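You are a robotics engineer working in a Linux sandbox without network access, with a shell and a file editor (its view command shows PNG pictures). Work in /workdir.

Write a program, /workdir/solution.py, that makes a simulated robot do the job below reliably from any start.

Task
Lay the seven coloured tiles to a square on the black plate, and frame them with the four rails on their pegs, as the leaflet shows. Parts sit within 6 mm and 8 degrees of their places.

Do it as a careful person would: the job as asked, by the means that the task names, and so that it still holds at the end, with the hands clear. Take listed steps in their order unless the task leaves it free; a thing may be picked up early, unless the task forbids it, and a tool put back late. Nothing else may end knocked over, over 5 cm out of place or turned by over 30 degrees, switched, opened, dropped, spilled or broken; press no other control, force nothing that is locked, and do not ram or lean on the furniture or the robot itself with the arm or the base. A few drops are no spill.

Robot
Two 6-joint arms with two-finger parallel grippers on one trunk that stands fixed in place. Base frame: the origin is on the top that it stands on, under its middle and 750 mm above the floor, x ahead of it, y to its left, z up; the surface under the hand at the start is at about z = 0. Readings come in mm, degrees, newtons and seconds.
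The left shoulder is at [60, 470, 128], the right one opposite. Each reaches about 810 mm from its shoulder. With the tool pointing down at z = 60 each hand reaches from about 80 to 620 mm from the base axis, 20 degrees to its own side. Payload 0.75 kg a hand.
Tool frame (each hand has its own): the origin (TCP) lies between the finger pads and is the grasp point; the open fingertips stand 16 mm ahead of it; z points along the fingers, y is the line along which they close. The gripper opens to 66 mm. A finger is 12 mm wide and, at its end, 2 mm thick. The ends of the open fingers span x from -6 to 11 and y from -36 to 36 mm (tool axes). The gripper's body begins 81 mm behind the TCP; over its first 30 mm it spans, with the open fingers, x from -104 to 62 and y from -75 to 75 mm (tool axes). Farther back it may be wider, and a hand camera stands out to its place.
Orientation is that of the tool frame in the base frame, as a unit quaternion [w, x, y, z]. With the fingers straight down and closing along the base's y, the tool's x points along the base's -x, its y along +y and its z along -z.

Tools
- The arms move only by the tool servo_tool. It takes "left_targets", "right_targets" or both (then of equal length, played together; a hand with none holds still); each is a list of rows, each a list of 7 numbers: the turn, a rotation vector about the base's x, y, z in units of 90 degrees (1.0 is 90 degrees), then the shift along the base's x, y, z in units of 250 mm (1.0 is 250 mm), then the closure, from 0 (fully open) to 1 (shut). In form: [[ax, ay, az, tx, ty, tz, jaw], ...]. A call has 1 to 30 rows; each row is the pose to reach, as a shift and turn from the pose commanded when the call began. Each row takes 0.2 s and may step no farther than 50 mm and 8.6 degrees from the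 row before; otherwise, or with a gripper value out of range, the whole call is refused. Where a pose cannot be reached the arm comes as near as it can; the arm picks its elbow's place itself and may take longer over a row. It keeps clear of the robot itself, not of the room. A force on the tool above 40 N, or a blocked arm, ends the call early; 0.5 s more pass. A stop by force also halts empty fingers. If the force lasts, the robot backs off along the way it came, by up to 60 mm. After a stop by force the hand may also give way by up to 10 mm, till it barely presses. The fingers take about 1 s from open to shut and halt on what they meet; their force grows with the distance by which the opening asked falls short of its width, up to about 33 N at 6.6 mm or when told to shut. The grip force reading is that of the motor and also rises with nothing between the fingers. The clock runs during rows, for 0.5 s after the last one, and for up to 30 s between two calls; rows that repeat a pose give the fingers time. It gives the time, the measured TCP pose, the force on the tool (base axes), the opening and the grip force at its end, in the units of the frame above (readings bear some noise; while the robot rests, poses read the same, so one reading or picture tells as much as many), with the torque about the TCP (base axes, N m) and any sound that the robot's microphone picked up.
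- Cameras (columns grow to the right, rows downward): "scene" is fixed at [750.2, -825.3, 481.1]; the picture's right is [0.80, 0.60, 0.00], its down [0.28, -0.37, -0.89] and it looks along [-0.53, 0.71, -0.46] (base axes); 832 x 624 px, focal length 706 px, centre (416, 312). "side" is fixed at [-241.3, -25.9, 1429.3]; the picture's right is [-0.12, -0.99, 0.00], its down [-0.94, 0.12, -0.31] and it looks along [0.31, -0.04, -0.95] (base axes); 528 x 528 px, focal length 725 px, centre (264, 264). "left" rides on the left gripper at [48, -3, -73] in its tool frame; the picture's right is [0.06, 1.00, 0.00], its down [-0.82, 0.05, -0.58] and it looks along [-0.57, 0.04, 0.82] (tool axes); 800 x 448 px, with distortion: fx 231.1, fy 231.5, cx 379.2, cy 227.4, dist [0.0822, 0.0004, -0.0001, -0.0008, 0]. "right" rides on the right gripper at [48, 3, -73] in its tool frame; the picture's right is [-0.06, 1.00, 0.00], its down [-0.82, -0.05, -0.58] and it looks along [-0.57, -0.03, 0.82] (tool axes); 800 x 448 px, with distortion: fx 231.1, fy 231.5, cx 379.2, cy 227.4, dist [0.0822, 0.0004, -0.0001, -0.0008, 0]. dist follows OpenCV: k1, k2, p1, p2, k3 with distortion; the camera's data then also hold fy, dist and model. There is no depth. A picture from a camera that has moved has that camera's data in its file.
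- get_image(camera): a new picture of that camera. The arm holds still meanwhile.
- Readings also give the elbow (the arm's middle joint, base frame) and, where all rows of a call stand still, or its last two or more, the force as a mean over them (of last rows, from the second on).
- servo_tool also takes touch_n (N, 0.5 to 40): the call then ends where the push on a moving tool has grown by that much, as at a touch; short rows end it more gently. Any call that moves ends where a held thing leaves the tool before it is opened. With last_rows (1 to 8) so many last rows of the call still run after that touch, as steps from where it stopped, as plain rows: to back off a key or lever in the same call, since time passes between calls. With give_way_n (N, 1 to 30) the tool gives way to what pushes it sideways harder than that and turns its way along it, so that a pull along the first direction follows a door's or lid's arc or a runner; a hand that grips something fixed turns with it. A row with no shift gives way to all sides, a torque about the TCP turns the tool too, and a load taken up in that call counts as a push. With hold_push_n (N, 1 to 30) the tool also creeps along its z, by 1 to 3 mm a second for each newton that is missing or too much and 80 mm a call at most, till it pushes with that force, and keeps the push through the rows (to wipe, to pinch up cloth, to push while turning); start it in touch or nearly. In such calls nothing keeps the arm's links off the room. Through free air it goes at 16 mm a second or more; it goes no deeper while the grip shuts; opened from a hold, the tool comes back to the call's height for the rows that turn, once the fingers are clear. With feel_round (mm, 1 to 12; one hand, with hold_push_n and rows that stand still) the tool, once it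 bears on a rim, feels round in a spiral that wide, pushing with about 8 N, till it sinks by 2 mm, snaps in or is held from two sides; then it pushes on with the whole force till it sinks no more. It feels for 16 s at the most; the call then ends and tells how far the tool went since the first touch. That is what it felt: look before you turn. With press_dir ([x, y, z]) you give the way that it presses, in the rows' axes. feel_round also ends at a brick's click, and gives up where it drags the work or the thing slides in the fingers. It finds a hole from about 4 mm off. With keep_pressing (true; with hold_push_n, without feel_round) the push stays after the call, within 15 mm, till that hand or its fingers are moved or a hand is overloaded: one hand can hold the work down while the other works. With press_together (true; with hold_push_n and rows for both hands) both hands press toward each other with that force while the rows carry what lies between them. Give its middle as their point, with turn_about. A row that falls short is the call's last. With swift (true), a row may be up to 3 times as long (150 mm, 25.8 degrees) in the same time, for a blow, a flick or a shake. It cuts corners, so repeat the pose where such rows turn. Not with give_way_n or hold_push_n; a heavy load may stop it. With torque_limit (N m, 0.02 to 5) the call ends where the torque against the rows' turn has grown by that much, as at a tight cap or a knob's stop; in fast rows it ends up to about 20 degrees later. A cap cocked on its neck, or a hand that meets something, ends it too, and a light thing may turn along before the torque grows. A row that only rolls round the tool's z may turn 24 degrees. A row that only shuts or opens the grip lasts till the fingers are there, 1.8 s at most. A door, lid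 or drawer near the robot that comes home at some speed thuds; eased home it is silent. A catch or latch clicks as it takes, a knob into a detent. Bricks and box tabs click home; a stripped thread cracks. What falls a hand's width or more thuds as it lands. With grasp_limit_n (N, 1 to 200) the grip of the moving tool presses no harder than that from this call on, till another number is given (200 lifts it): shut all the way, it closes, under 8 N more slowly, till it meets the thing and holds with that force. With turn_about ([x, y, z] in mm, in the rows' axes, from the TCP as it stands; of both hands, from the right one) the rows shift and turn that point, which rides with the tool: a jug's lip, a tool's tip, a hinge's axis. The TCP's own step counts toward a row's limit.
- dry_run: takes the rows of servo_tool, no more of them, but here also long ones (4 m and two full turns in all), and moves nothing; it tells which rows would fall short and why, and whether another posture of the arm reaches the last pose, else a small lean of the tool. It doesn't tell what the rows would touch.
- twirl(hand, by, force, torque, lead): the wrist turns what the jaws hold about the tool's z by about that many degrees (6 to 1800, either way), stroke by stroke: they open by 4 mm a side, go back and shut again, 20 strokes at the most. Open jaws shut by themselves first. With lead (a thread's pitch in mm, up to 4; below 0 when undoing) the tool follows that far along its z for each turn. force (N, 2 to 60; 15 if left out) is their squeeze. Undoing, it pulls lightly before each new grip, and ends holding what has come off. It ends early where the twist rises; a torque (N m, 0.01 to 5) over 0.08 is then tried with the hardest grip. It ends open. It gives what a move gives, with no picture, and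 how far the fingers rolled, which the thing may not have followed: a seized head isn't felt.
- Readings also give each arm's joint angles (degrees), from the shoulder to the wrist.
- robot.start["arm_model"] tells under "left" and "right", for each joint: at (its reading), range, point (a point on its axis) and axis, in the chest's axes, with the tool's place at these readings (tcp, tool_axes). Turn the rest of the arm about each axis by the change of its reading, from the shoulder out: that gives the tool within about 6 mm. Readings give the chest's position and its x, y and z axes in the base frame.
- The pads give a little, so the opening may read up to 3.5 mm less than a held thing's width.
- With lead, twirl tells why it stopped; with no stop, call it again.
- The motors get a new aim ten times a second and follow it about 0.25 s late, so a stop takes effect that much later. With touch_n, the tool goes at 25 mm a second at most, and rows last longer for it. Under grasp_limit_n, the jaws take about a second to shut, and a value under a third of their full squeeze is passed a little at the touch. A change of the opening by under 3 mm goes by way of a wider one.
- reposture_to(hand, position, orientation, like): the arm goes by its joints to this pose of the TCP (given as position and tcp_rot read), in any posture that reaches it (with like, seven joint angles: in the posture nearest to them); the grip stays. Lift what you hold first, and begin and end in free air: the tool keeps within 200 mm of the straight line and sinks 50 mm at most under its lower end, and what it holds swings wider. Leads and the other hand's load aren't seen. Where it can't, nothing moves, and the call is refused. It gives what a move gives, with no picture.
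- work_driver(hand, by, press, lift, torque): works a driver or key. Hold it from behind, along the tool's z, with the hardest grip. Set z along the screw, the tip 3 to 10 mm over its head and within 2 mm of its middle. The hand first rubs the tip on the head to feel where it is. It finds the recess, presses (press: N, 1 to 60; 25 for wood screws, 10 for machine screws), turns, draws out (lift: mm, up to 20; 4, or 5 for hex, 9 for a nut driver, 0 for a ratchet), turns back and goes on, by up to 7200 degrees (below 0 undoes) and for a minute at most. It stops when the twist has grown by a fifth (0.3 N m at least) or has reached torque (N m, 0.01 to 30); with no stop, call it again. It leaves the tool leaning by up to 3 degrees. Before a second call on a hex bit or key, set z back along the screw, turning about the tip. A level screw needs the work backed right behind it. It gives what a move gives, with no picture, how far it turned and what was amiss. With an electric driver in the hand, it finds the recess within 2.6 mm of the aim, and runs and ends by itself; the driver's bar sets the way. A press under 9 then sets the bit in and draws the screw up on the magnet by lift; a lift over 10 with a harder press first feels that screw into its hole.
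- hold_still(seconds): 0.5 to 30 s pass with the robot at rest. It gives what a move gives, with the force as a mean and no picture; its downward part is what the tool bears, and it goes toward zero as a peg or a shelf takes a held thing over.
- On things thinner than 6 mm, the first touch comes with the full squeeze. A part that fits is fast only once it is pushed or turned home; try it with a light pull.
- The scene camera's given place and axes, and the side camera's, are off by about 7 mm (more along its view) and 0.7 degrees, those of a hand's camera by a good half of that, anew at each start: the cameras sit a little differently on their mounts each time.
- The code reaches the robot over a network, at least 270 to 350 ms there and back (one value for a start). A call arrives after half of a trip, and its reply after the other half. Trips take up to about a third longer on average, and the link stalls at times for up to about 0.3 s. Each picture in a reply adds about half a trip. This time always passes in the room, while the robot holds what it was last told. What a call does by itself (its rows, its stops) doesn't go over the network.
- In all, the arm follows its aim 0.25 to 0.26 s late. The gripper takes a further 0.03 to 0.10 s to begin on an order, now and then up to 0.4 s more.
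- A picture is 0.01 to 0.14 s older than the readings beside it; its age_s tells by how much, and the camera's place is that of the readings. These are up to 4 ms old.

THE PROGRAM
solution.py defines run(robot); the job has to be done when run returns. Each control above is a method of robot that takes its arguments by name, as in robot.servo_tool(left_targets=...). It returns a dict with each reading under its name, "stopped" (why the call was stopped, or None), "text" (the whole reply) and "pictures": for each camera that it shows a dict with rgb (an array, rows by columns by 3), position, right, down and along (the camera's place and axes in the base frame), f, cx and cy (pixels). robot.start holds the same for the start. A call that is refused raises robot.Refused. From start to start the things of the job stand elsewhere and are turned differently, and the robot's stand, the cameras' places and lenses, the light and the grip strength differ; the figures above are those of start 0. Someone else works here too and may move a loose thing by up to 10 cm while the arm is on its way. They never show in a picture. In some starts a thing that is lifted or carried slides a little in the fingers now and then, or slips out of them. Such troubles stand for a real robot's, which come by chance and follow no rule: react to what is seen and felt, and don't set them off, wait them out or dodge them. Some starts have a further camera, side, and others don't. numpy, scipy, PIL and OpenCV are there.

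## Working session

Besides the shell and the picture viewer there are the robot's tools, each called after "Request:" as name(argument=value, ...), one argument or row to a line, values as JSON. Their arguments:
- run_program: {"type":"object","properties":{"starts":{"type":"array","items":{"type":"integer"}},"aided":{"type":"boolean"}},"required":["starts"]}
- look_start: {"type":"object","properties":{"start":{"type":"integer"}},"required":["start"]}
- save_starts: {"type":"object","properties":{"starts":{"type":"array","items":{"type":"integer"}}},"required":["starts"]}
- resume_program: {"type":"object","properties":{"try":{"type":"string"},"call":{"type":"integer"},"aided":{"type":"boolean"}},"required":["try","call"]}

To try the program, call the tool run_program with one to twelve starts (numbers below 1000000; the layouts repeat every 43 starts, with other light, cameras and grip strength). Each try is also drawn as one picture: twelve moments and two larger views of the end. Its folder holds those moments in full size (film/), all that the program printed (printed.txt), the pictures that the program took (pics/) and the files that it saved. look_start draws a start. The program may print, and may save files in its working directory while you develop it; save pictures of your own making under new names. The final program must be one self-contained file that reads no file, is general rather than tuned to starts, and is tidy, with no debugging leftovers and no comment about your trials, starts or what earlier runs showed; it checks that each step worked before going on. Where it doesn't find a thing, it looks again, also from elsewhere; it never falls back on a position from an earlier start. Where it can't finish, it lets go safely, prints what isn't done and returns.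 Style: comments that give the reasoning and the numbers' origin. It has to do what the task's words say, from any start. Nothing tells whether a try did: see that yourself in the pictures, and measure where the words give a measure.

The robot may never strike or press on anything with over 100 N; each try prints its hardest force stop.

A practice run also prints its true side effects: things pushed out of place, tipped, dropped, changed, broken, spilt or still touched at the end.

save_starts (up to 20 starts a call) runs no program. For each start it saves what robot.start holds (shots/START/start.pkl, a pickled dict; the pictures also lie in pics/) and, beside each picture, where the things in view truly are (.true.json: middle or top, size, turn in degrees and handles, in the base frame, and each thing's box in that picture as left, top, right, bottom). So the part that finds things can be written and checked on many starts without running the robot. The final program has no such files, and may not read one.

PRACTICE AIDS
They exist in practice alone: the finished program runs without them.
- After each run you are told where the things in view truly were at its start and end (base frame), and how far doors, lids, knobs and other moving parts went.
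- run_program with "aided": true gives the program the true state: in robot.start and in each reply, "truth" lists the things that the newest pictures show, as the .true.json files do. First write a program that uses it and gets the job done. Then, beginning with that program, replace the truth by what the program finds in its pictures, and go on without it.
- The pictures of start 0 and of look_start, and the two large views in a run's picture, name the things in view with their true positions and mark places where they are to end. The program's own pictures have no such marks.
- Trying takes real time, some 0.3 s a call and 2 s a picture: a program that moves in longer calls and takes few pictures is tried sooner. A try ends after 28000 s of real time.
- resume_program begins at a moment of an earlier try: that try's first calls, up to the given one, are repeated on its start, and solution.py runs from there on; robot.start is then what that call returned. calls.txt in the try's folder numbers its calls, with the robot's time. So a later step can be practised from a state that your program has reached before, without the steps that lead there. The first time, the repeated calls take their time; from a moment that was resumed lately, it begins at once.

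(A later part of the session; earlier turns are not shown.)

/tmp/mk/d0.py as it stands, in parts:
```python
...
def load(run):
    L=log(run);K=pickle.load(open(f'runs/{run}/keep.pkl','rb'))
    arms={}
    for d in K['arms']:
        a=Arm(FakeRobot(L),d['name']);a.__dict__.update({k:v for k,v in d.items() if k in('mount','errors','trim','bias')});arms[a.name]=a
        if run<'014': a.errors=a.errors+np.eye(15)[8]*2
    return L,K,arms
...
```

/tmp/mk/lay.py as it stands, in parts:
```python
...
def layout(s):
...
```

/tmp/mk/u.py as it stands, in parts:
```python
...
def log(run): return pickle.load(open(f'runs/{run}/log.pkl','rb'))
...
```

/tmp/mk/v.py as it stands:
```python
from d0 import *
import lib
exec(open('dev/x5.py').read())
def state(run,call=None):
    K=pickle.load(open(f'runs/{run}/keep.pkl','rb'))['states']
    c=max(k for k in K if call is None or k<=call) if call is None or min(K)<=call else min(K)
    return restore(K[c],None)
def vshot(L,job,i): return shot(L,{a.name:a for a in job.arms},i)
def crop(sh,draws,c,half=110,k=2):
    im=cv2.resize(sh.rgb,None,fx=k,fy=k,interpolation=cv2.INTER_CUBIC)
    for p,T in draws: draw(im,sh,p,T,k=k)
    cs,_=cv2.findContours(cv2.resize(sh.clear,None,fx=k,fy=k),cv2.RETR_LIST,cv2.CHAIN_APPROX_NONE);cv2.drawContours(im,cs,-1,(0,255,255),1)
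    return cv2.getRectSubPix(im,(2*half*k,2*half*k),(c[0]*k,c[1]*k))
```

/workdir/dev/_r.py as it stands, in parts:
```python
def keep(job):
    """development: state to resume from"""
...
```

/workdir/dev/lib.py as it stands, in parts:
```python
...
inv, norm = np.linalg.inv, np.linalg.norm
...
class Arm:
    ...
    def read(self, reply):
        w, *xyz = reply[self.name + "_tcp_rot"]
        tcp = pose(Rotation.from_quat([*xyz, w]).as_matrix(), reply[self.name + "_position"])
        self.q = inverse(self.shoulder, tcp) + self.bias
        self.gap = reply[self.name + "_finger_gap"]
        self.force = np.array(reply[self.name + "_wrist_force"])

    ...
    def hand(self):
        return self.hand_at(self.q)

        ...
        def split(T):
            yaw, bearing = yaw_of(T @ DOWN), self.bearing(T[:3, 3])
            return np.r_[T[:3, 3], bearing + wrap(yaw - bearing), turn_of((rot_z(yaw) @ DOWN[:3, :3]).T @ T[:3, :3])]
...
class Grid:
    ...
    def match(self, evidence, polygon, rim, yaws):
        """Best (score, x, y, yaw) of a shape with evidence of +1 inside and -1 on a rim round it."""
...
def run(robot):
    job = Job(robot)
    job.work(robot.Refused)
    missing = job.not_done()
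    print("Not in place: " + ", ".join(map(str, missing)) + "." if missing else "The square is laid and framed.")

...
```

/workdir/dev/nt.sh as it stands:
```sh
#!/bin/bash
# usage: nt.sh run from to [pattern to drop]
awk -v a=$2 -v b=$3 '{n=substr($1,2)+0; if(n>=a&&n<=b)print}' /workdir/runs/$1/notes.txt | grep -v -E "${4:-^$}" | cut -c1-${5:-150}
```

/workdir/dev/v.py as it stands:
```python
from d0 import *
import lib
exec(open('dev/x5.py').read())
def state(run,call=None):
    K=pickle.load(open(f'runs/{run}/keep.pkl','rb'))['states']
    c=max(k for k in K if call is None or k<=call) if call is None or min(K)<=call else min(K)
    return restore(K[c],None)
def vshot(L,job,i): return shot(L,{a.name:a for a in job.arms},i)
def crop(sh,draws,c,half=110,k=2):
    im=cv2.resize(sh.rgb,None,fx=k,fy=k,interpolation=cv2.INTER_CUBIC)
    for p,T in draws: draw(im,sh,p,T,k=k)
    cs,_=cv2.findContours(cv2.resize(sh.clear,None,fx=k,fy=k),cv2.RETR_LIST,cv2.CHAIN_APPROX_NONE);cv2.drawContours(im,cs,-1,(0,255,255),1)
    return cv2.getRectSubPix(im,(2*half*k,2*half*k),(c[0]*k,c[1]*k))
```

```bash
cd /workdir && for r in 132 150 142; do n=$(grep "TROUBLE.*a rail" runs/030_start$r/notes.txt | head -1 | sed 's/^\[\([0-9]*\)\].*/\1/'); echo "== $r"; dev/nt.sh 030_start$r $((n-9)) $((n+ (r==142?42:12))) "  laid|  plate|inspected|KEPT|overhang|measure (pink|blue|yellow|purple|red|green|orange)" 150 | awk '!($2=="measure" && $0 ~ / 1[345]\.[0-9]* *\]/)'; done; cat dev/d0.py | head -40
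```

```text
== 132
[62] move right [ 270. -440.  210.] 45.0 1 miss [0.09 0.19 2.45] None
[63] move left [248.05  37.87  59.08] 0.47 1 miss [-1.03  0.42 -0.81] None
[67] touch left [-30.  10.] -0.0 1.1 [-1.   1.4 16.9]
[68] fetch rail right 3.0 1.5
[69] move left [270. 440. 210.] -45.0 1 miss [-1.31 -1.   -0.65] None
[70] move right [ 274.6  -236.62   72.21] 80.06 1 miss [0.66 0.73 0.1 ] None
[71]   measure rail [ 274.59 -236.62   10.  ] 80.06 tilt 0.0 0.0 5.87 [-0.3  -0.42 -0.42 -0.42  0.    0.  ]
[71] TROUBLE a rail is no longer where it was
[74] move right [ 259.59 -236.62  130.  ] 0.0 1 miss [ 0.05  0.1  -0.35] None
[76] move right [ 274.59 -251.62  130.  ] 90.0 1 miss [-0.17  1.79 -0.04] None
[77]   measure rail [ 363.97 -206.19    9.82] 90.62 tilt 0.01 1.0 0.5 [0.7  0.58 0.24 0.34 1.   1.  ]
[77]   measure rail [ 136.4  -205.43    0.  ] 4.24 tilt 0.0 0.0 5.87 [-0.3  -0.42 -0.42 -0.42  0.    0.  ]
[77]   measure rail [ 363.92 -206.85    9.63] 90.6 tilt 0.01 0.94 0.38 [0.68 0.13 0.21 0.11 0.94 0.94]
[77]   measure rail [ 134.69 -198.2    10.21] 0.81 tilt 79.72 0.93 3.98 [0.19 0.47 0.49 0.51 0.45 0.38]
[77]   measure rail [ 312.33 -184.88    9.43] 80.3 tilt 0.06 1.0 0.23 [0.7  0.7  0.16 0.31 1.   1.  ]
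[77] spot rail 0.88 0.89 [ 312.33 -184.87   15.43] 0.06
[77] fetch rail right 3.0 1.5
[78] move right [ 312.32 -184.87   72.47] 80.31 1 miss [ 0.52 -2.09  0.55] None
[79]   measure rail [ 313.78 -177.73   10.33] 80.26 tilt 0.07 0.66 0.81 [ 0.5  -0.01  0.12  0.05  0.66  0.62]
[79]   measure rail [ 364.23 -207.3    10.19] 90.7 tilt 0.01 1.0 0.28 [0.7  0.39 0.37 0.34 1.   1.  ]
[81]   measure rail [ 314.2  -174.43    9.95] 80.24 tilt 0.01 0.64 1.02 [0.36 0.18 0.36 0.14 0.62 0.64]
[82]   rehearse [-0.28  0.53 -0.2 ]
[83]   land [-0.02 -0.99  0.17] force [-2.5 -3.  -1.6]
== 150
[62] move right [ 270. -440.  210.] 45.0 1 miss [0.57 0.31 4.03] None
[63] move left [298.27 136.35  58.98] 0.11 1 miss [1.28 0.83 2.04] None
[67] touch left [-30.  10.] 0.0 0.74 [-2.   1.8 15.9]
[69] fetch rail left 1.23 0.0
[70] move left [146.41  53.98  62.8 ] -98.42 1 miss [1.21 1.81 0.07] None
[71]   measure rail [144.94  55.16  -0.02] 80.07 tilt 0.0 0.11 1.01 [-0.19 -0.36 -0.34 -0.37  0.11  0.1 ]
[71] TROUBLE a rail is no longer where it was
[74] move left [206.41  53.98 130.  ] 180.0 2 miss [-0.79 -1.41  1.51] None
[76] move left [146.41 158.98 130.  ] -90.0 1 miss [ 1.89  0.57 -1.63] None
[77]   measure rail [ 95.05 100.33   0.66] 81.47 tilt 0.01 0.79 0.31 [0.47 0.45 0.32 0.17 0.78 0.79]
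[77] spot rail 0.8 0.69 [ 95.05 100.33   6.66] 0.01
[78] fetch rail left 3.92 1.5
[80] move left [ 95.05 100.33  63.7 ] 81.48 1 miss [-2.45  1.14 -0.2 ] None
[81]   measure rail [ 95.13 101.38  -0.07] 81.52 tilt 0.03 0.96 0.15 [0.61 0.37 0.04 0.08 0.94 0.96]
[83]   measure rail [ 95.34 101.47  -0.06] 81.48 tilt 0.05 0.98 0.14 [0.62 0.25 0.02 0.41 0.98 0.98]
== 142
[714] move right [265.3  -75.56 105.  ] 0.0 1 miss [-0.64  0.11 -0.19] None
[716] move right [280.3  -90.56 105.  ] 90.0 1 miss [0.7  0.73 0.45] None
[718] move right [ 348.43 -418.25   85.  ] 0.0 1 miss [ 0.11  0.69 -1.24] None
[720] move right [ 363.43 -433.25   85.  ] 90.0 1 miss [-1.09  1.    1.34] None
[721]   measure rail [ 363.84 -415.85    4.51] 5.27 tilt 39.74 0.97 0.51 [0.18 0.55 0.21 0.32 0.55 0.49 0.39]
[721]   measure rail [ 363.27 -418.88    0.44] 4.91 tilt 0.03 0.63 0.39 [0.35 0.56 0.28 0.22 0.56 0.61 0.63]
[721] fetch rail right 4.45 0.0
[722] move right [ 364.25 -420.31   64.89] 5.27 1 miss [ 0.58 -1.95  0.34] None
[723]   measure rail [ 368.05 -417.46   -0.3 ] 5.1 tilt 0.03 0.66 0.62 [0.42 0.48 0.2  0.22 0.48 0.66 0.66]
[723] TROUBLE seen from close by, a rail needs another grasp
[726] move right [263.43 -75.25 105.  ] 0.0 1 miss [-0.1  -2.75 -2.51] None
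[728] move right [278.43 -90.25 105.  ] 90.0 1 miss [2.38 1.68 2.16] None
[729] fetch rail right 3.7 2.5
[730] move right [ 348.13 -419.24   61.69] 5.1 1 miss [-4.59  0.11 -0.87] None
[731]   measure rail [ 363.79 -415.74    4.57] 5.12 tilt 39.83 0.99 0.43 [0.2  0.57 0.25 0.08 0.49 0.49]
[733]   measure rail [ 369.16 -417.62    0.13] 5.0 tilt 0.02 0.4 0.3 [0.25 0.31 0.19 0.19 0.31 0.4  0.37]
[733] TROUBLE a rail is no longer where it was
[736] move right [263.43 -75.25 105.  ] 0.0 1 miss [-0.48 -1.82  0.2 ] None
[738] move right [278.43 -90.25 105.  ] 90.0 1 miss [ 0.38 -0.44 -0.27] None
[740] move right [ 349.15 -419.57  130.  ] 0.0 1 miss [ 0.16  1.37 -0.04] None
[742] move right [ 364.15 -434.57  130.  ] 90.0 1 miss [0.14 0.93 0.6 ] None
[743]   measure rail [ 363.5  -415.51    5.22] 5.04 tilt 38.83 0.97 0.3 [0.28 0.55 0.24 0.36 0.43 0.39]
[743] spot rail 0.87 0.85 [ 363.9  -419.25    9.89] 38.83
[744] move right [ 348.9  -419.25   85.  ] 0.0 1 miss [-1.5  -1.31 -1.5 ] None
[746] move right [ 363.9  -434.25   85.  ] 90.0 1 miss [0.04 0.49 1.58] None
[747]   measure rail [ 363.73 -415.6     4.5 ] 5.2 tilt 39.87 0.99 0.5 [0.21 0.57 0.27 0.34 0.57 0.4  0.4 ]
[747]   measure rail [ 363.97 -418.71    0.53] 4.98 tilt 0.03 0.63 0.38 [0.36 0.56 0.29 0.24 0.56 0.63 0.63]
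[747] fetch rail right 4.65 0.0
[748] move right [ 364.14 -420.07   64.88] -174.8 1 miss [-1.87 -2.1   7.7 ] None
[749]   measure rail [ 363.78 -418.31   -0.32] 5.07 tilt 0.01 0.62 0.35 [0.37 0.52 0.27 0.35 0.52 0.62 0.62]
[749] TROUBLE seen from close by, a rail needs another grasp
[753] move right [263.43 -75.25 105.  ] 0.0 1 miss [ 0.28 -2.25 -1.47] None
[755] move right [278.43 -90.25 105.  ] 90.0 1 miss [1.48 1.53 1.54] None
[756] fetch rail right 2.96 1.5
[757] move right [ 363.78 -418.31   61.68] 5.07 1 miss [-2.91 -0.62 -0.1 ] None
[758]   measure rail [ 363.59 -416.17    4.33] 5.32 tilt 39.7 0.95 0.62 [0.33 0.53 0.25 0.16 0.5  0.49]
[760]   measure rail [ 369.01 -418.09    0.26] 4.83 tilt 0.09 0.44 0.41 [0.11 0.34 0.19 0.12 0.34 0.43 0.44]
[760] TROUBLE a rail is no longer where it was
[763] move right [263.43 -75.25 105.  ] 0.0 1 miss [-0.82 -1.57 -0.8 ] None
[765] move right [278.43 -90.25 105.  ] 90.0 1 miss [ 1.42 -0.18  1.29] None
from u import *
class FakeRobot:
    def __init__(s,L): s.start=L[0][2]
def load(run):
    L=log(run);K=pickle.load(open(f'runs/{run}/keep.pkl','rb'))
    arms={}
    for d in K['arms']:
        a=Arm(FakeRobot(L),d['name']);a.__dict__.update({k:v for k,v in d.items() if k in('mount','errors','trim','bias')});arms[a.name]=a
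        if run<'014': a.errors=a.errors+np.eye(15)[8]*2
    return L,K,arms
def shot(L,arms,i):
    e=L[i];a=arms[e[1]['camera']];p=pic(e)
    for j in range(i,-1,-1):
        if a.name+'_finger_gap' in L[j][2]: a.gap=L[j][2][a.name+'_finger_gap'];break
    u,_,v=np.linalg.svd(np.array([p['right'],p['down'],p['along']]).T)
    q=inverse(a.shoulder,pose(u@v,p['position'])@inv(tool_camera(a.side)))
    return Shot(a,p,q)
RUNS=['012_start%d'%s for s in (9,16,36,45,29,14,23,6,24,13,42,18)]+['011_start10']
def set_tint(L,K,arms):
    S={i:shot(L,arms,i) for i,t in K['tags'].items() if t=='survey'}
    for a in arms.values():
        t=np.median([s.table/s.table[1] for s in S.values() if s.arm is a],axis=0);a.tint=t/(TABLE_COLOUR/TABLE_COLOUR[1])
    return S
def draw(im,sh,part,T,col=(255,255,255),k=1):
    for f in (at_height(part.outline,part.height),at_height(part.outline,0))[:1+part.is_rail]:
        uv=sh.project(apply(T,f));cv2.polylines(im,[np.int32(((uv+.5)*k-.5)*16)],True,col,1,cv2.LINE_AA,4)
    if part.is_rail:
        for h in HOLES:
            uv=sh.project(apply(T,at_height([h+HOLE_RADIUS*rot_z(a)[:2,0] for a in np.arange(16)*np.pi/8],12)));cv2.polylines(im,[np.int32(((uv+.5)*k-.5)*16)],True,col,1,cv2.LINE_AA,4)
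def truth_all(L):
    th={}
    for e in L:
        t=e[2].get('truth') or []
        for x in (t['things'] if isinstance(t,dict) else t):
            if 'size' in x: th[(x['name'],tuple(x['centre']))]=x
    return list(th.values())
```

```bash
cd /workdir && cat src/p2_camera.py | sed -n 25,160p
```

```text
class Shot:
    """A hand camera's picture, freed of distortion, with the arm's state at that moment."""

    def __init__(self, arm, picture, q):
        self.arm, self.q, self.gap = arm, q, arm.gap
        # The given centre counts from the picture's corner, OpenCV from the first pixel's middle.
        self.f, self.centre = picture["f"], np.array([picture["cx"], picture["cy"]]) - 0.5
        K = np.array([[self.f, 0, self.centre[0]], [0, self.f, self.centre[1]], [0, 0, 1]])
        lens = K.copy()
        lens[1, 1] = picture.get("fy", self.f)
        height, width = picture["rgb"].shape[:2]
        u, v = cv2.initUndistortRectifyMap(lens, np.array(picture.get("dist", np.zeros(5)), float),
                                           None, K, (width, height), cv2.CV_32FC1)
        self.rgb = cv2.remap(np.ascontiguousarray(picture["rgb"][..., :3], np.uint8), u, v, cv2.INTER_CUBIC)
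        self.lit = ((u > 2) & (u < width - 3) & (v > 2) & (v < height - 3)).astype(np.uint8)
        # Exposure changes from picture to picture; the yellow table, where it shows, is the yardstick.
        sample = np.float32(self.rgb[::5, ::5])
        hue, saturation, value = cv2.split(cv2.cvtColor(sample, cv2.COLOR_RGB2HSV))
        table = sample[(abs(hue - 44) < 11) & (abs(saturation - 0.53) < 0.18) & (value > 80)]
        self.table = np.median(table, axis=0) if len(table) > 300 else 1.15 * TABLE_COLOUR
        self.light = self.table[1] * TABLE_COLOUR[0] / TABLE_COLOUR[1]
        self.update()

    def update(self):
        """Take the camera's place and the fingers' shadow from the arm's present calibration."""
        self.hand = self.arm.hand_at(self.q)
        self.camera = self.hand @ self.arm.mount
        hidden = np.zeros_like(self.lit)
        for side in (-1, 1):
            e = self.pixels(apply(inv(self.arm.mount), finger_edges(self.gap, side)))
            # Past the measured edges the finger is taken as wide as the picture and as long.
            low = e[2, 0] + 6 * (e[2, 1] - e[2, 0])
            far = self.centre[0] + side * 2000
            outline = [e[0, 1], e[0, 0], e[1, 0], e[1, 1], low, (far, low[1]), (far, e[0, 1, 1])]
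            cv2.fillPoly(hidden, [np.int32(outline)], 1)
        self.clear = self.lit & (1 - cv2.dilate(hidden, np.ones((7, 7), np.uint8)))

    def pixels(self, points):
        """Project points that are given in the camera's frame."""
        depth = points[..., 2:]
        return np.where(depth > 5, self.f * points[..., :2] / np.maximum(depth, 5) + self.centre, -999)

    def project(self, points):
        return self.pixels(apply(inv(self.camera), points))

    def colours(self, uv):
        uv = uv.astype(np.float32)
        return cv2.remap(self.rgb.astype(np.float32), uv, None, cv2.INTER_LINEAR)

    def sees(self, uv):
        u, v = np.rint(uv[..., 0]).astype(int), np.rint(uv[..., 1]).astype(int)
        height, width = self.clear.shape
        return (self.clear[v.clip(0, height - 1), u.clip(0, width - 1)] > 0) & \
            (u >= 0) & (u < width) & (v >= 0) & (v < height)

    def shows(self, points, bodies):
        """Which points are in the picture, with no finger and none of these bodies in front of them."""
        seen = self.sees(self.project(points))
        for body in bodies:
            if body.T is not None and seen.any() and norm(body.T[:2, 3] - points[:, :2].mean(axis=0)) < 300:
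                seen &= ~body.hides(self.camera[:3, 3], points)
        return seen

    def planes(self, uv, n):
        """Normals of the planes through the lens and the image lines (point uv, normal n)."""
        return np.c_[n, -np.sum(n * (uv - self.centre), axis=1) / self.f]

    def trace(self, T, points, along, outward, reach, judge, masked=True):
        """Look for a body's edge across each of its points; T is the body in the camera's frame.

        judge(inner, outer) rates the colours on both sides of a candidate. Returns the
        indices of the points that found an edge, their planes, and how many were in view.
        """
        uv = self.pixels(apply(T, points))
        step = self.pixels(apply(T, points + 0.1 * along)) - uv
        n = unit(np.c_[step[:, 1], -step[:, 0]])
        n *= np.sign(np.sum(n * (self.pixels(apply(T, points + 0.1 * outward)) - uv), axis=1))[:, None]
        index = np.flatnonzero(self.sees(uv) if masked else uv[:, 0] > 0)
        if not len(index):
            return index, np.zeros((0, 3)), 0
        uv, n = uv[index], n[index]
        s = np.arange(-reach - 3, reach + 3.1, 0.5)
        ray = uv[:, None] + s[:, None] * n[:, None]
        sideways = np.c_[n[:, 1], -n[:, 0]][:, None]
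        profile = self.colours(np.vstack([ray - sideways, ray, ray + sideways]))
        profile = profile.reshape(3, len(uv), -1, 3).mean(axis=0)
        slope = norm(profile[:, 7:-3] - profile[:, 3:-7], axis=2)
        rating = judge(profile[:, :-10], profile[:, 10:])
        s, rows = s[5:-5], np.arange(len(uv))
        peak = (slope >= np.roll(slope, 1, axis=1)) & (slope >= np.roll(slope, -1, axis=1)) & (slope > 8)
        score = (np.sqrt(slope) * rating * peak / (1 + (s / (1.5 * reach)) ** 2))[:, 1:-1]
        best = score.argmax(axis=1) + 1
        a, b, c = (slope[rows, best + k] for k in (-1, 0, 1))
        found = uv + (s[best] + 0.25 * (a - c) / np.minimum(a - 2 * b + c, -1e-6))[:, None] * n
        good = (score.max(axis=1) > 0) & (rating[rows, best] > 0.3)
        if masked:
            good &= self.sees(found)
        return index[good], self.planes(found[good], n[good]), len(index)


def ramp(value, low, high):
    return np.clip((value - low) / (high - low), 0, 1)


def fit_pose(T, sightings, prior, doubt, scale):
    """Move the body pose T until its points lie in the planes in which they were seen.

    A sighting is (shot, camera pose, body points, planes, weights). doubt is the prior's
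    covariance, in the body's axes; scale is the miss in pixels that halves a
    point's say. Returns the pose, its information matrix and the misses in pixels.
    """
    for _ in range(5):
        rows, misses, weights = [np.zeros((0, 6))], [np.zeros(0)], [np.zeros(0)]
        for shot, camera, points, planes, weight in sightings:
            M = inv(camera) @ T
            seen = apply(M, points)
            gain = shot.f / np.maximum(seen[:, 2], 5)
            miss = np.sum(planes * seen, axis=1) * gain
            n = (planes * gain[:, None] - np.outer(miss * gain / shot.f, (0, 0, 1))) @ M[:3, :3]
            rows.append(np.c_[n, np.cross(points, n)])
            misses.append(miss)
            weights.append(weight / (1 + (miss / scale) ** 2))
        J, miss, w = np.vstack(rows), np.concatenate(misses), np.concatenate(weights)
        information = J.T @ (J * w[:, None]) / scale ** 2
        pull = J.T @ (w * miss) / scale ** 2 + inv(doubt) @ twist_of(inv(prior) @ T)
        T = T @ twist(-np.linalg.solve(information + inv(doubt), pull))
    return T, information, miss


def spread(xy, z, tilt, yaw):
    """A pose's covariance, from standard deviations in mm and degrees."""
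    return np.diag([xy, xy, z, tilt * DEG, tilt * DEG, yaw * DEG]) ** 2


def find_mount(shots, nominal):
```

```bash
cd /workdir && cat > dev/rd.py <<'EOF'
# dataset of close views of loose rails at their start places
from v import *
import lay,re,mock
def build(run):
    st=int(run.split('start')[1])%43
    try: th,P,rails=lay.layout(st)
    except Exception as e: return []
    L=log(run);txt=open(f'runs/{run}/notes.txt').read().split('\n')
    K=pickle.load(open(f'runs/{run}/keep.pkl','rb'))['states'];first=min(K);out=[];seen=set();count={}
    for t in txt:
        m=re.match(r'\[(\d+)\]   measure rail \[([^\]]*)\]',t)
        if not m: continue
        c=int(m[1]);xy=np.array(m[2].split(),float)[:2]
        if c<=first or L[c][0]!='get_image': continue
        k=min(range(len(rails)),key=lambda k:norm(rails[k][0][:2,3]-xy));x=th['frame rail'][k]
        if norm(rails[k][0][:2,3]-xy)>16 or (c,k) in seen or count.get(k,0)>=7: continue
        job=state(run,c);sh=vshot(L,job,c)
        if norm(sh.hand[:2,3]-xy)>110: continue
        seen.add((c,k));count[k]=count.get(k,0)+1
        out.append((run,c,k,x))
    return out
if __name__=='__main__':
    runs=sorted(r.split('/')[1] for r in glob.glob('runs/025_*')+glob.glob('runs/030_*'))
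    D=sum((build(r) for r in runs),[]);pickle.dump(D,open('dev/rd.pkl','wb'));print(len(D))
    import collections
    print(collections.Counter((x['tilt'],x['centre'][2]) for _,_,_,x in D))
EOF
time python3 dev/rd.py
```

```text
249
Counter({(0, 16.0): 122, (0, 6.0): 49, (90, 9.0): 14, (21, 15.0): 14, (39, 10.0): 11, (8, 16.0): 11, (7, 14.0): 7, (9, 16.0): 6, (36, 10.0): 6, (6, 13.0): 5, (21, 9.0): 4})
real	0m41.885s
user	0m38.680s
sys	0m2.637s
```

```bash
cd /workdir && wc -l src/* && cat src/p6_scene.py
```

```text
   205 src/p1_geometry.py
   179 src/p2_camera.py
   181 src/p3_arm.py
   170 src/p4_plate.py
   158 src/p5_parts.py
   217 src/p6_scene.py
   163 src/p7_reach.py
   267 src/p8_hands.py
   173 src/p9_eyes.py
   141 src/pa_fetch.py
   281 src/pb_job.py
  2135 total


# ----------------------------------------------------------------- the scene

LEAFLET_HALF, LEAFLET_LENGTH, LEAFLET_LEAN = 211.0, 300.0, 28 * DEG     # an A3 sheet on a stand
BOARD_TOP = 10.0


class Scene:
    """What lies where on the table, as far as the pictures have shown it."""

    def __init__(self):
        self.plate = Body(box(-1, 1, -1, 1) * PLATE_HALF, PLATE_TOP)
        self.anchor = None          # the plate's level pose, which each picture then refines
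        self.pegs = [Body(ring(PEG_RADIUS + 0.2, 8), PEG_TOP) for _ in PEGS]
        self.board = Body(box(-95, 95, -100, 100), BOARD_TOP)
        ridge = LEAFLET_LENGTH * np.array([np.sin(LEAFLET_LEAN), np.cos(LEAFLET_LEAN)])
        self.leaflet = Body(np.array([(0, 0), (210, 0), ridge]), 2 * LEAFLET_HALF)      # lies on its side
        self.tiles = {name: Part(name) for name in TILES}
        self.rails = [Part("rail") for _ in range(4)]
        self.parts = [*self.tiles.values(), *self.rails]
        self.grid = Grid(-60, 680, -520, 520, 2.5)
        self.known = np.zeros(self.grid.shape, bool)      # cells that show the bare table or one of these things

    def set_plate(self, T):
        for part in self.parts:
            if part.laid:
                part.T = T @ inv(self.plate.T) @ part.T
        self.plate.T = T
        for peg, place in zip(self.pegs, PEGS):
            peg.T = T @ flat(*place)

    def low_things(self, *but):
        return [b for b in (self.plate, self.board, *self.pegs, *self.parts) if b.T is not None and b not in but]

    def floor_at(self, point):
        """Height of the plate, board or table under a point."""
        return max([b.height for b in (self.plate, self.board)
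                    if b.T is not None and outside(point, b.footprint) < 0], default=0.0)

    def find_leaflet(self, shots):
        """Slide the sheet's outline about behind the plate until white paper ends just there."""
        papers = []
        for shot in shots:
            rgb = np.float32(shot.rgb / shot.arm.tint)
            top = rgb.max(axis=2)
            papers.append(ramp(np.ptp(rgb, axis=2) / (top + 1), 0.25, 0.15) * ramp(top, 110, 150))

        def border(inset):
            half = LEAFLET_HALF - inset
            face = [(0, y, inset) for y in np.linspace(-200, 200, 40)] + \
                [(0, y, z) for y in (-half, half) for z in np.linspace(10, 230, 30)]
            return np.array(face) @ rot_y(LEAFLET_LEAN).T

        inner, outer = (np.vstack([border(sign * d) for d in (2, 5, 10)]) for sign in (1, -1))

        def contrast(x):
            total = 0
            for shot, paper in zip(shots, papers):
                a, b = (shot.project(apply(self.plate.T @ flat(*x), p)) for p in (inner, outer))
                both = shot.sees(a) & shot.sees(b)
                total += paper[tuple(np.int32(a[both] + 0.5).T[::-1])].sum()
                total -= paper[tuple(np.int32(b[both] + 0.5).T[::-1])].sum()
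            return total

        x = np.array([PLATE_HALF + 70, 0.0, 0.0])
        for ranges in ((70, 200, 20 * DEG), (30, 100, 6 * DEG), (8, 12, 2 * DEG)):
            for step in np.diag(ranges):
                x = max((x + k * step for k in np.linspace(-1, 1, 41)), key=contrast)
        note("leaflet", x, float(contrast(x)))
        if contrast(x) > 100:
            self.leaflet.T = self.plate.T @ flat(*x) @ pose(rot_x(np.pi / 2), (0, LEAFLET_HALF, 0))

    def views(self, shots, grid, z):
        """Each picture as it falls on the plane at height z, with a weight for each cell."""
        points = np.dstack([grid.points, np.full(grid.shape, z)])
        result = []
        for shot in shots:
            rgb, seen = grid.view(shot, z)
            eye = shot.camera[:3, 3]
            if self.leaflet.T is not None:
                seen &= ~self.leaflet.hides(eye, points)
            glare = ramp(rgb.min(axis=-1), 190, 235)
            result.append((shot, rgb, seen * (1.02 - glare) * ramp(norm(points - eye, axis=-1), 520, 200) ** 2))
        return result

    @staticmethod
    def evidence(views, name):
        """From -1 to 1 for each cell, whether it has the named colour; 0 where no picture tells."""
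        votes = sum(weight * (2 * coloured(shot, rgb, name) - 1) for shot, rgb, weight in views)
        return votes / (sum(weight for _, _, weight in views) + 0.01)

    def survey(self, shots):
        """Find the board, the bare table and all parts that are still unknown."""
        low, high = self.views(shots, self.grid, 4), self.views(shots, self.grid, 16)
        self.known |= self.evidence(low, "table") > 0.2
        if self.board.T is None:
            middle = self.views(shots, self.grid, BOARD_TOP)
            evidence = np.maximum(self.evidence(middle, "board"), -0.5 - 0.5 * self.evidence(middle, "table"))
            evidence[self.grid.mask(self.plate.footprint)] = -1
            score, x, y, yaw = self.grid.match(evidence, self.board.outline, 10, np.arange(-90, 90, 2) * DEG)
            note("board", float(score), x, y, yaw / DEG)
            self.board.T = flat(x, y, yaw) if score > 0.3 else None
        for part in self.parts * 2:         # twice, since a part that lies on another helps to explain it
            if part.T is None:
                self.spot(part, high if part.is_rail else low, self.grid)
        for body in self.low_things():
            self.known |= cv2.dilate(np.uint8(self.grid.mask(body.footprint)), np.ones((11, 11), np.uint8)) > 0

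    def spot(self, part, views, grid):
        """Match the part's shape to its colour's patches, and keep the first whose outline fits."""
        evidence = self.evidence(views, part.name)
        for other in self.parts:
            if other is not part and other.T is not None:
                # Another part may hide this one, or lie under it; a rail is never found twice.
                there = grid.mask(other.footprint)
                evidence[there] = -1 if other.name == part.name else 0.7 * evidence[there].clip(0)
        yaws = np.arange(0, 360 / part.folds, 3 if part.is_rail else 8) * DEG
        for attempt in range(3):
            score, x, y, yaw = grid.match(evidence, part.outline, 6, yaws)
            if score < 0.2:
                break
            guess = flat(x, y, yaw, self.floor_at(np.array([x, y])))
            if not attempt:
                part.hint = guess[:3, 3]
            shots = sorted((shot for shot, _, _ in views),
                           key=lambda shot: -np.mean(shot.sees(shot.project(apply(guess, part.corners))))
                           / norm(shot.camera[:3, 3] - guess[:3, 3]) ** 2)[:3]
            there = grid.mask(hull(apply(guess, part.corners)))
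            if evidence[there].mean() > 0.15 and self.measure(part, shots, guess, (9, 6, 4, 2, 2)):
                note("spot", part.name, float(score), float(evidence[there].mean()), part.middle, tilt_of(part.T) / DEG)
                return
            evidence[there] = -1

    def props(self, part, T):
        """Whether the part, at T, rests on the edge of something or on another part."""
        footprint, middle = hull(apply(T, part.corners)), apply(T, (0, 0, part.height / 2))
        for body in self.low_things(part, *self.pegs):
            if gap_between(footprint, body.footprint) < -1.5:
                if body not in self.parts:
                    if outside(middle, body.footprint) > -3:
                        return True
                elif body.middle[2] < middle[2] or body.laid and not (part.laid and part.is_rail >= body.is_rail):
                    return True
        return False

    def measure(self, part, shots, guess, reaches, least=0.5):
        """Fit a part that lies somewhere, and keep its pose if the pictures bear it out."""
        floor = self.floor_at(guess[:2, 3])
        rolls, loose = ((0, 35, -35, 90), spread(5, 5, 6, 6)) if part.is_rail and not part.laid \
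            else ((0,), spread(5, 3, 3, 6))
        starts = [part.resting(guess, floor, roll * DEG) for roll in rolls] + [guess] * bool(tilt_of(guess) > DEG)
        fits = [fit_part(shots, part, start, loose, reaches, self.parts) for start in starts]
        # A part slants only where something props it up ...
        rated = [(fit[1] - (0.06 if self.props(part, fit[0]) else 0.3) - 0.12 * ramp(tilt_of(fit[0]) / DEG, 12, 30), fit)
                 for fit in fits]
        # ... else it lies level on a floor of known height, which settles three of the six unknowns.
        for T in (starts[0], max(fits, key=lambda fit: fit[1])[0]):
            on_side = tilt_of(T) > 60 * DEG
            T = part.resting(T, self.floor_at(T[:2, 3]), np.pi / 2 * on_side)
            doubt = np.diag([4, 0.7, 4, 0.004, 0.05, 0.004]) ** 2 if on_side else spread(4, 0.7, 0.2, 3)
            fit = fit_part(shots, part, T, doubt, reaches, self.parts)
            rated.append((fit[1] - 0.3 * self.props(part, fit[0]) - 0.12 * on_side, fit))
        if part.laid:       # it has most likely stayed; a wide search may take the shade of a rail for its edge
            fit = fit_part(shots, part, starts[0], spread(1.5, 0.7, 0.2, 1.5), (3, 2, 2), self.parts)
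            rated.append((fit[1] + 0.03, fit))
        T, support, doubt = max(rated, key=lambda item: item[0])[1]
        note("  measure", part.name, T[:3, 3], yaw_of(T) / DEG, "tilt", tilt_of(T) / DEG, float(support), float(doubt), np.array([r[0] for r in rated]))
        if support > least and doubt < 4:
            part.T = T if T[2, 2] > 0 else part.rolled(T, np.pi)
            return True
        return False

    def lying_on(self, part):
        """The parts that overlap this one from above."""
        return [other for other in self.parts if other is not part and other.T is not None
                and other.middle[2] > part.middle[2] + 1 and gap_between(part.footprint, other.footprint) < -1.5]

    def refit_plate(self, shot):
        """Follow the plate, which is loose and also seems to shift a little with the arm's posture.

        Returns whether the picture shows it where it is now taken to be.
        """
        T, _, good, wanted = near = fit_plate(shot, self.anchor, spread(0.8, 0.6, 0.15, 0.25), (4, 2), self.parts)
        if good < 0.9 * wanted or norm(T[:2, 3] - self.anchor[:2, 3]) > 1.2:
            wide = fit_plate(shot, self.anchor, spread(4, 0.6, 0.15, 1.5), (12, 8, 4, 2), self.parts)
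            if firmness(wide) > firmness(near):
                T, _, good, wanted = wide
                self.anchor = flat(*T[:2, 3], yaw_of(T))
        note("  plate", self.anchor[:2, 3], twist_of(inv(self.anchor) @ T) / [1, 1, 1, DEG, DEG, DEG], good, wanted)
        self.set_plate(T)
        return good >= 0.6 * wanted - 4

    def can_slide(self, part, shift):
        """Whether the part, slid by the shift, meets nothing that is known and ends on the bare table."""
        start, end = part.footprint, part.footprint + shift[:2]
        bottom = apply(part.T, part.corners)[:, 2].min()
        for body in self.low_things(part):
            before, between, after = (gap_between(p, body.footprint) for p in (start, hull(np.vstack([start, end])), end))
            if after < 10 or body.top > bottom + 1 and between < min(before, 4) - 0.5:
                return False
        there = self.grid.mask(end)
        return self.known[there].sum() > 0.95 * there.sum()

    def free_places(self, part, yaw):
        """Poses in which the part would lie flat on the table or the board, with room for fingers."""
        points = self.grid.points[::5, ::5].reshape(-1, 2)
        outline = part.outline @ rot_z(yaw)[:2, :2].T
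        rim = np.vstack([outline, (outline + np.roll(outline, 1, axis=0)) / 2])[:, None] + points
        room = cv2.distanceTransform(cv2.medianBlur(np.uint8(self.known), 5), cv2.DIST_L2, 3) * self.grid.cell
        cells = np.int32((rim - self.grid.origin) / self.grid.cell).clip(0, np.array(self.grid.shape) - 1)
        floor = np.where(room[cells[..., 0], cells[..., 1]].min(axis=0) > 20, 0.0, np.nan)
        for body in self.low_things(part):
            inside = (outside(rim, body.footprint).max(axis=0) < -6) & (body is self.board)
            floor[(gap_between(outline, body.footprint, points) < 14) & ~inside] = np.nan
            floor[inside] += body.height
        return [flat(x, y, yaw, z) for (x, y), z in zip(points, floor) if z >= 0]
```

```bash
cd /workdir && cat src/p5_parts.py && cat dev/rd.py && cat dev/v.py
```

```text
# --------------------------------------------------------------------- parts

# Corners of the tiles in the leaflet's square of 128 mm, in the plate frame, in steps of 32 mm.
TILES = {"pink": [(2, 2), (0, 0), (2, -2)], "blue": [(2, -2), (0, 0), (-2, -2)],
         "yellow": [(2, 2), (0, 2), (1, 1)], "orange": [(0, 0), (-1, 1), (-1, -1)],
         "red": [(-1, 1), (-2, 0), (-2, -2), (-1, -1)], "purple": [(0, 2), (-2, 2), (-2, 0)],
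         "green": [(0, 2), (-1, 1), (0, 0), (1, 1)]}
TILE_HEIGHT, TILE_INSET = 5.0, 0.2          # a tile is cut that much under its place, on each side
RAIL_HALF, RAIL_HEIGHT = np.array([73.0, 9.0]), 12.0
HOLES, HOLE_RADIUS = np.array([[45.0, 0], [-45.0, 0]]), 4.5
# The rails' places in the leaflet's order: far, right, left, near.
RAIL_HOMES = [flat(0, 0, k * np.pi / 2) @ flat(73.4, 9.1, np.pi / 2, PLATE_TOP) for k in (0, 3, 1, 2)]
# Hue range, least saturation, and range of brightness over the table's, after white balance.
COLOURS = {"red": (-6, 13, 0.4, 0.6, 9), "orange": (19, 32, 0.3, 0.93, 9), "rail": (17, 32, 0.28, 0.2, 0.9),
           "table": (36, 50, 0.25, 0.45, 9), "yellow": (55, 72, 0.4, 0.7, 9), "green": (85, 120, 0.18, 0.7, 9),
           "blue": (150, 215, 0.1, 0.88, 9), "purple": (270, 310, 0.3, 0.55, 9), "pink": (316, 345, 0.35, 0.6, 9),
           "board": (160, 215, 0.1, 0.4, 0.9)}


def coloured(shot, rgb, name, slack=0.0):
    """How well colours of this picture suit the named thing, from 0 to 1; slack widens the ranges."""
    hsv = cv2.cvtColor(np.float32(rgb / shot.arm.tint).reshape(1, -1, 3), cv2.COLOR_RGB2HSV).reshape(rgb.shape)
    first, last, saturation, dim, bright = COLOURS[name]
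    off = abs(wrap(hsv[..., 0] - (first + last) / 2, 360)) - (last - first) / 2 - 12 * slack
    light = hsv[..., 2] / shot.light
    return ramp(off, 3, -1) * ramp(hsv[..., 1] / saturation + slack / 2, 0.7, 1.1) * \
        ramp(np.minimum(light - dim, bright - light) + 0.4 * slack, -0.06, 0.04)


def same(rgb, other, lenient=False):
    """How alike two colours are, from 0 to 1; lenient allows for shade."""
    light = (rgb.sum(axis=-1) + 10) / (other.sum(axis=-1) + 10)
    cast = norm(rgb / light[..., None] - other, axis=-1) / (norm(other, axis=-1) + 1)
    return ramp(abs(np.log(light)) - 0.5 * lenient, 0.4, 0.15) * ramp(cast - 0.06 * lenient, 0.14, 0.06)


class Part(Body):
    """A tile or rail. Its frame lies under its centre of area; folds is its number of like turns."""

    def __init__(self, name):
        self.name, self.is_rail = name, name == "rail"
        self.laid = False       # whether it has been brought to its place on the plate
        self.hint = None        # while it is missing: the likeliest place to look
        self.missed = 0         # how often in a row the fingers have closed without it; they then go lower
        self.folds = {"green": 4, "red": 2, "rail": 2}.get(name, 1)
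        if self.is_rail:
            super().__init__(box(-1, 1, -1, 1) * RAIL_HALF, RAIL_HEIGHT)
            self.home = RAIL_HOMES[0]
        else:
            corners = 32.0 * np.array(TILES[name])
            n, before = normals(corners), np.roll(normals(corners), 1, axis=0)
            inward = (n + before) / (1 + np.sum(n * before, axis=1))[:, None]
            super().__init__(corners - corners.mean(axis=0) - TILE_INSET * inward, TILE_HEIGHT)
            self.home = flat(*corners.mean(axis=0), z=PLATE_TOP)
            # The corners are rounded, which matters where a tip comes near a peg.
            sides = unit(np.roll(self.outline, -1, axis=0) - self.outline)
            blunt = np.vstack([self.outline + 1.5 * sides, self.outline - 1.5 * np.roll(sides, 1, axis=0)])
            self.corners = np.vstack([at_height(blunt, 0), at_height(blunt, TILE_HEIGHT)])
        points, sides = [], []
        for i, (a, b) in enumerate(zip(self.outline, np.roll(self.outline, -1, axis=0))):
            length = norm(b - a)
            for t in np.linspace(3.5, length - 3.5, int(np.clip(length / 3.5, 3, 20))) / length:
                points.append(a + t * (b - a))
                sides.append(i)
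        self.samples, self.sample_sides = np.array(points), np.array(sides)

    def __str__(self):
        return "a rail" if self.is_rail else f"the {self.name} tile"

    def lose(self, near=None):
        self.hint = self.middle if near is None else near
        self.T, self.laid = None, False

    def alike(self, T):
        """All poses in which the part covers the same place."""
        return [T @ flat(0, 0, k * 2 * np.pi / self.folds) for k in range(self.folds)]

    def rolled(self, T, angle):
        middle = flat(0, 0, 0, self.height / 2)
        return T @ middle @ pose(rot_x(angle)) @ inv(middle)

    def resting(self, T, floor, roll):
        """The part level on a floor about where it is at T; a rail may be rolled about its length."""
        x, y, _ = apply(T, (0, 0, self.height / 2))
        T = self.rolled(flat(x, y, yaw_of(T)), roll)
        return raised(T, floor - apply(T, self.corners)[:, 2].min())


def part_sightings(shot, part, T, reach, bodies, lifted):
    """The edges of the part, and rims of its holes, that this picture shows; and how many it should.

    A lying tile's sides are in shade, so its top face stands out. A rail's or a lifted
    tile's are nearly as bright as the top, and there the silhouette is the clear line.
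    """
    M = inv(shot.camera) @ T
    eye = inv(M)[:3, 3]
    facing = part.normals @ eye - part.offsets > 0
    silhouette = lifted or part.is_rail

    def in_view(points):
        return shot.shows(apply(T, points), [body for body in bodies if body is not part])

    points, outward = [], []
    for face, z in ((-2, part.height), (-1, 0.0)):
        chosen = facing[part.sample_sides] != facing[face] if silhouette else np.full(len(part.samples), z > 0)
        points.append(at_height(part.samples[chosen], z))
        outward.append(part.normals[part.sample_sides[chosen]] + silhouette * part.normals[face])
    points, outward = np.vstack(points), np.vstack(outward)
    # Where something nearer to the camera comes close to an edge, its outline would pass for that edge.
    clear = in_view(points) & in_view(points + 2.5 * outward * (1, 1, 0) * np.sign((eye - points) * outward @ (1, 1, 0))[:, None])
    points, outward, wanted = points[clear], outward[clear], clear.sum()
    inner = at_height(np.vstack([0.3 * part.samples, 0.7 * part.samples]), part.height / (1 + (T[2, 2] < 0.9)))
    inner = inner[in_view(inner)]
    if not wanted or len(inner) < 4:
        return [], wanted
    rgb = shot.colours(shot.pixels(apply(M, inner))[None])[0]
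    rgb = rgb[coloured(shot, rgb, part.name, slack=float(reach < 7 or lifted)) > 0.5]
    if len(rgb) < 0.25 * len(inner):
        return [], wanted
    own = np.median(rgb, axis=0)

    def along(outward):
        return np.cross((0, 0, 1), outward)

    index, planes, _ = shot.trace(M, points, along(outward), outward, reach,
                                  lambda a, b: same(a, own, silhouette) * (1 - 0.65 * same(b, own)))
    sightings = [(shot, shot.camera, points[index], planes, np.full(len(index), 0.5))]
    if part.is_rail and reach < 7 and norm(eye) < 260 and abs(eye[2] - part.height / 2) > 0.35 * norm(eye):
        outward = np.tile(at_height(ring(1, 10), 0), (2, 1))
        points = at_height(np.repeat(HOLES, 10, axis=0), part.height * facing[-2]) + HOLE_RADIUS * outward
        clear = in_view(points)
        points, outward = points[clear], outward[clear]
        index, planes, count = shot.trace(M, points, along(outward), outward, min(reach, 4),
                                          lambda a, b: same(b, own, True) * (1 - same(a, b)))
        sightings.append((shot, shot.camera, points[index], planes, np.full(len(index), 1.0)))
        wanted += count
    return sightings, wanted


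def covers(shots, part, bodies):
    """Whether the part's colour is there, all over the face that it is taken to show."""
    points = apply(part.T, at_height(np.vstack([0.4 * part.samples, 0.8 * part.samples]), part.height))
    found = [coloured(shot, shot.colours(shot.project(points)[None])[0], part.name, slack=1.0)
             [shot.shows(points, [body for body in bodies if body is not part])] for shot in shots]
    return bool(found) and np.mean(np.concatenate(found + [[0]]) > 0.5) > 0.8


def fit_part(shots, part, prior, doubt, reaches, bodies=(), lifted=False):
    """The part's pose, the share of its visible outline that bears it out, and what doubt remains, in mm."""
    T = prior
    for reach in reaches:
        found = [part_sightings(shot, part, T, reach, bodies, lifted) for shot in shots]
        T, information, miss = fit_pose(T, sum((f[0] for f in found), []), prior, doubt, max(0.6, reach / 4))
    support = np.sum(abs(miss) < 1.0) / max(sum(f[1] for f in found), 15)
    variance = np.diag(inv(information + inv(doubt)))
    return T, support, np.sqrt(variance[0] + variance[1] + 30 ** 2 * variance[5])
# dataset of close views of loose rails at their start places
from v import *
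import lay,re,mock
def build(run):
    st=int(run.split('start')[1])%43
    try: th,P,rails=lay.layout(st)
    except Exception as e: return []
    L=log(run);txt=open(f'runs/{run}/notes.txt').read().split('\n')
    K=pickle.load(open(f'runs/{run}/keep.pkl','rb'))['states'];first=min(K);out=[];seen=set();count={}
    for t in txt:
        m=re.match(r'\[(\d+)\]   measure rail \[([^\]]*)\]',t)
        if not m: continue
        c=int(m[1]);xy=np.array(m[2].split(),float)[:2]
        if c<=first or L[c][0]!='get_image': continue
        k=min(range(len(rails)),key=lambda k:norm(rails[k][0][:2,3]-xy));x=th['frame rail'][k]
        if norm(rails[k][0][:2,3]-xy)>16 or (c,k) in seen or count.get(k,0)>=7: continue
        job=state(run,c);sh=vshot(L,job,c)
        if norm(sh.hand[:2,3]-xy)>110: continue
        seen.add((c,k));count[k]=count.get(k,0)+1
        out.append((run,c,k,x))
    return out
if __name__=='__main__':
    runs=sorted(r.split('/')[1] for r in glob.glob('runs/025_*')+glob.glob('runs/030_*'))
    D=sum((build(r) for r in runs),[]);pickle.dump(D,open('dev/rd.pkl','wb'));print(len(D))
    import collections
    print(collections.Counter((x['tilt'],x['centre'][2]) for _,_,_,x in D))
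from d0 import *
import lib
exec(open('dev/x5.py').read())
def state(run,call=None):
    K=pickle.load(open(f'runs/{run}/keep.pkl','rb'))['states']
    c=max(k for k in K if call is None or k<=call) if call is None or min(K)<=call else min(K)
    return restore(K[c],None)
def vshot(L,job,i): return shot(L,{a.name:a for a in job.arms},i)
def crop(sh,draws,c,half=110,k=2):
    im=cv2.resize(sh.rgb,None,fx=k,fy=k,interpolation=cv2.INTER_CUBIC)
    for p,T in draws: draw(im,sh,p,T,k=k)
    cs,_=cv2.findContours(cv2.resize(sh.clear,None,fx=k,fy=k),cv2.RETR_LIST,cv2.CHAIN_APPROX_NONE);cv2.drawContours(im,cs,-1,(0,255,255),1)
    return cv2.getRectSubPix(im,(2*half*k,2*half*k),(c[0]*k,c[1]*k))
```

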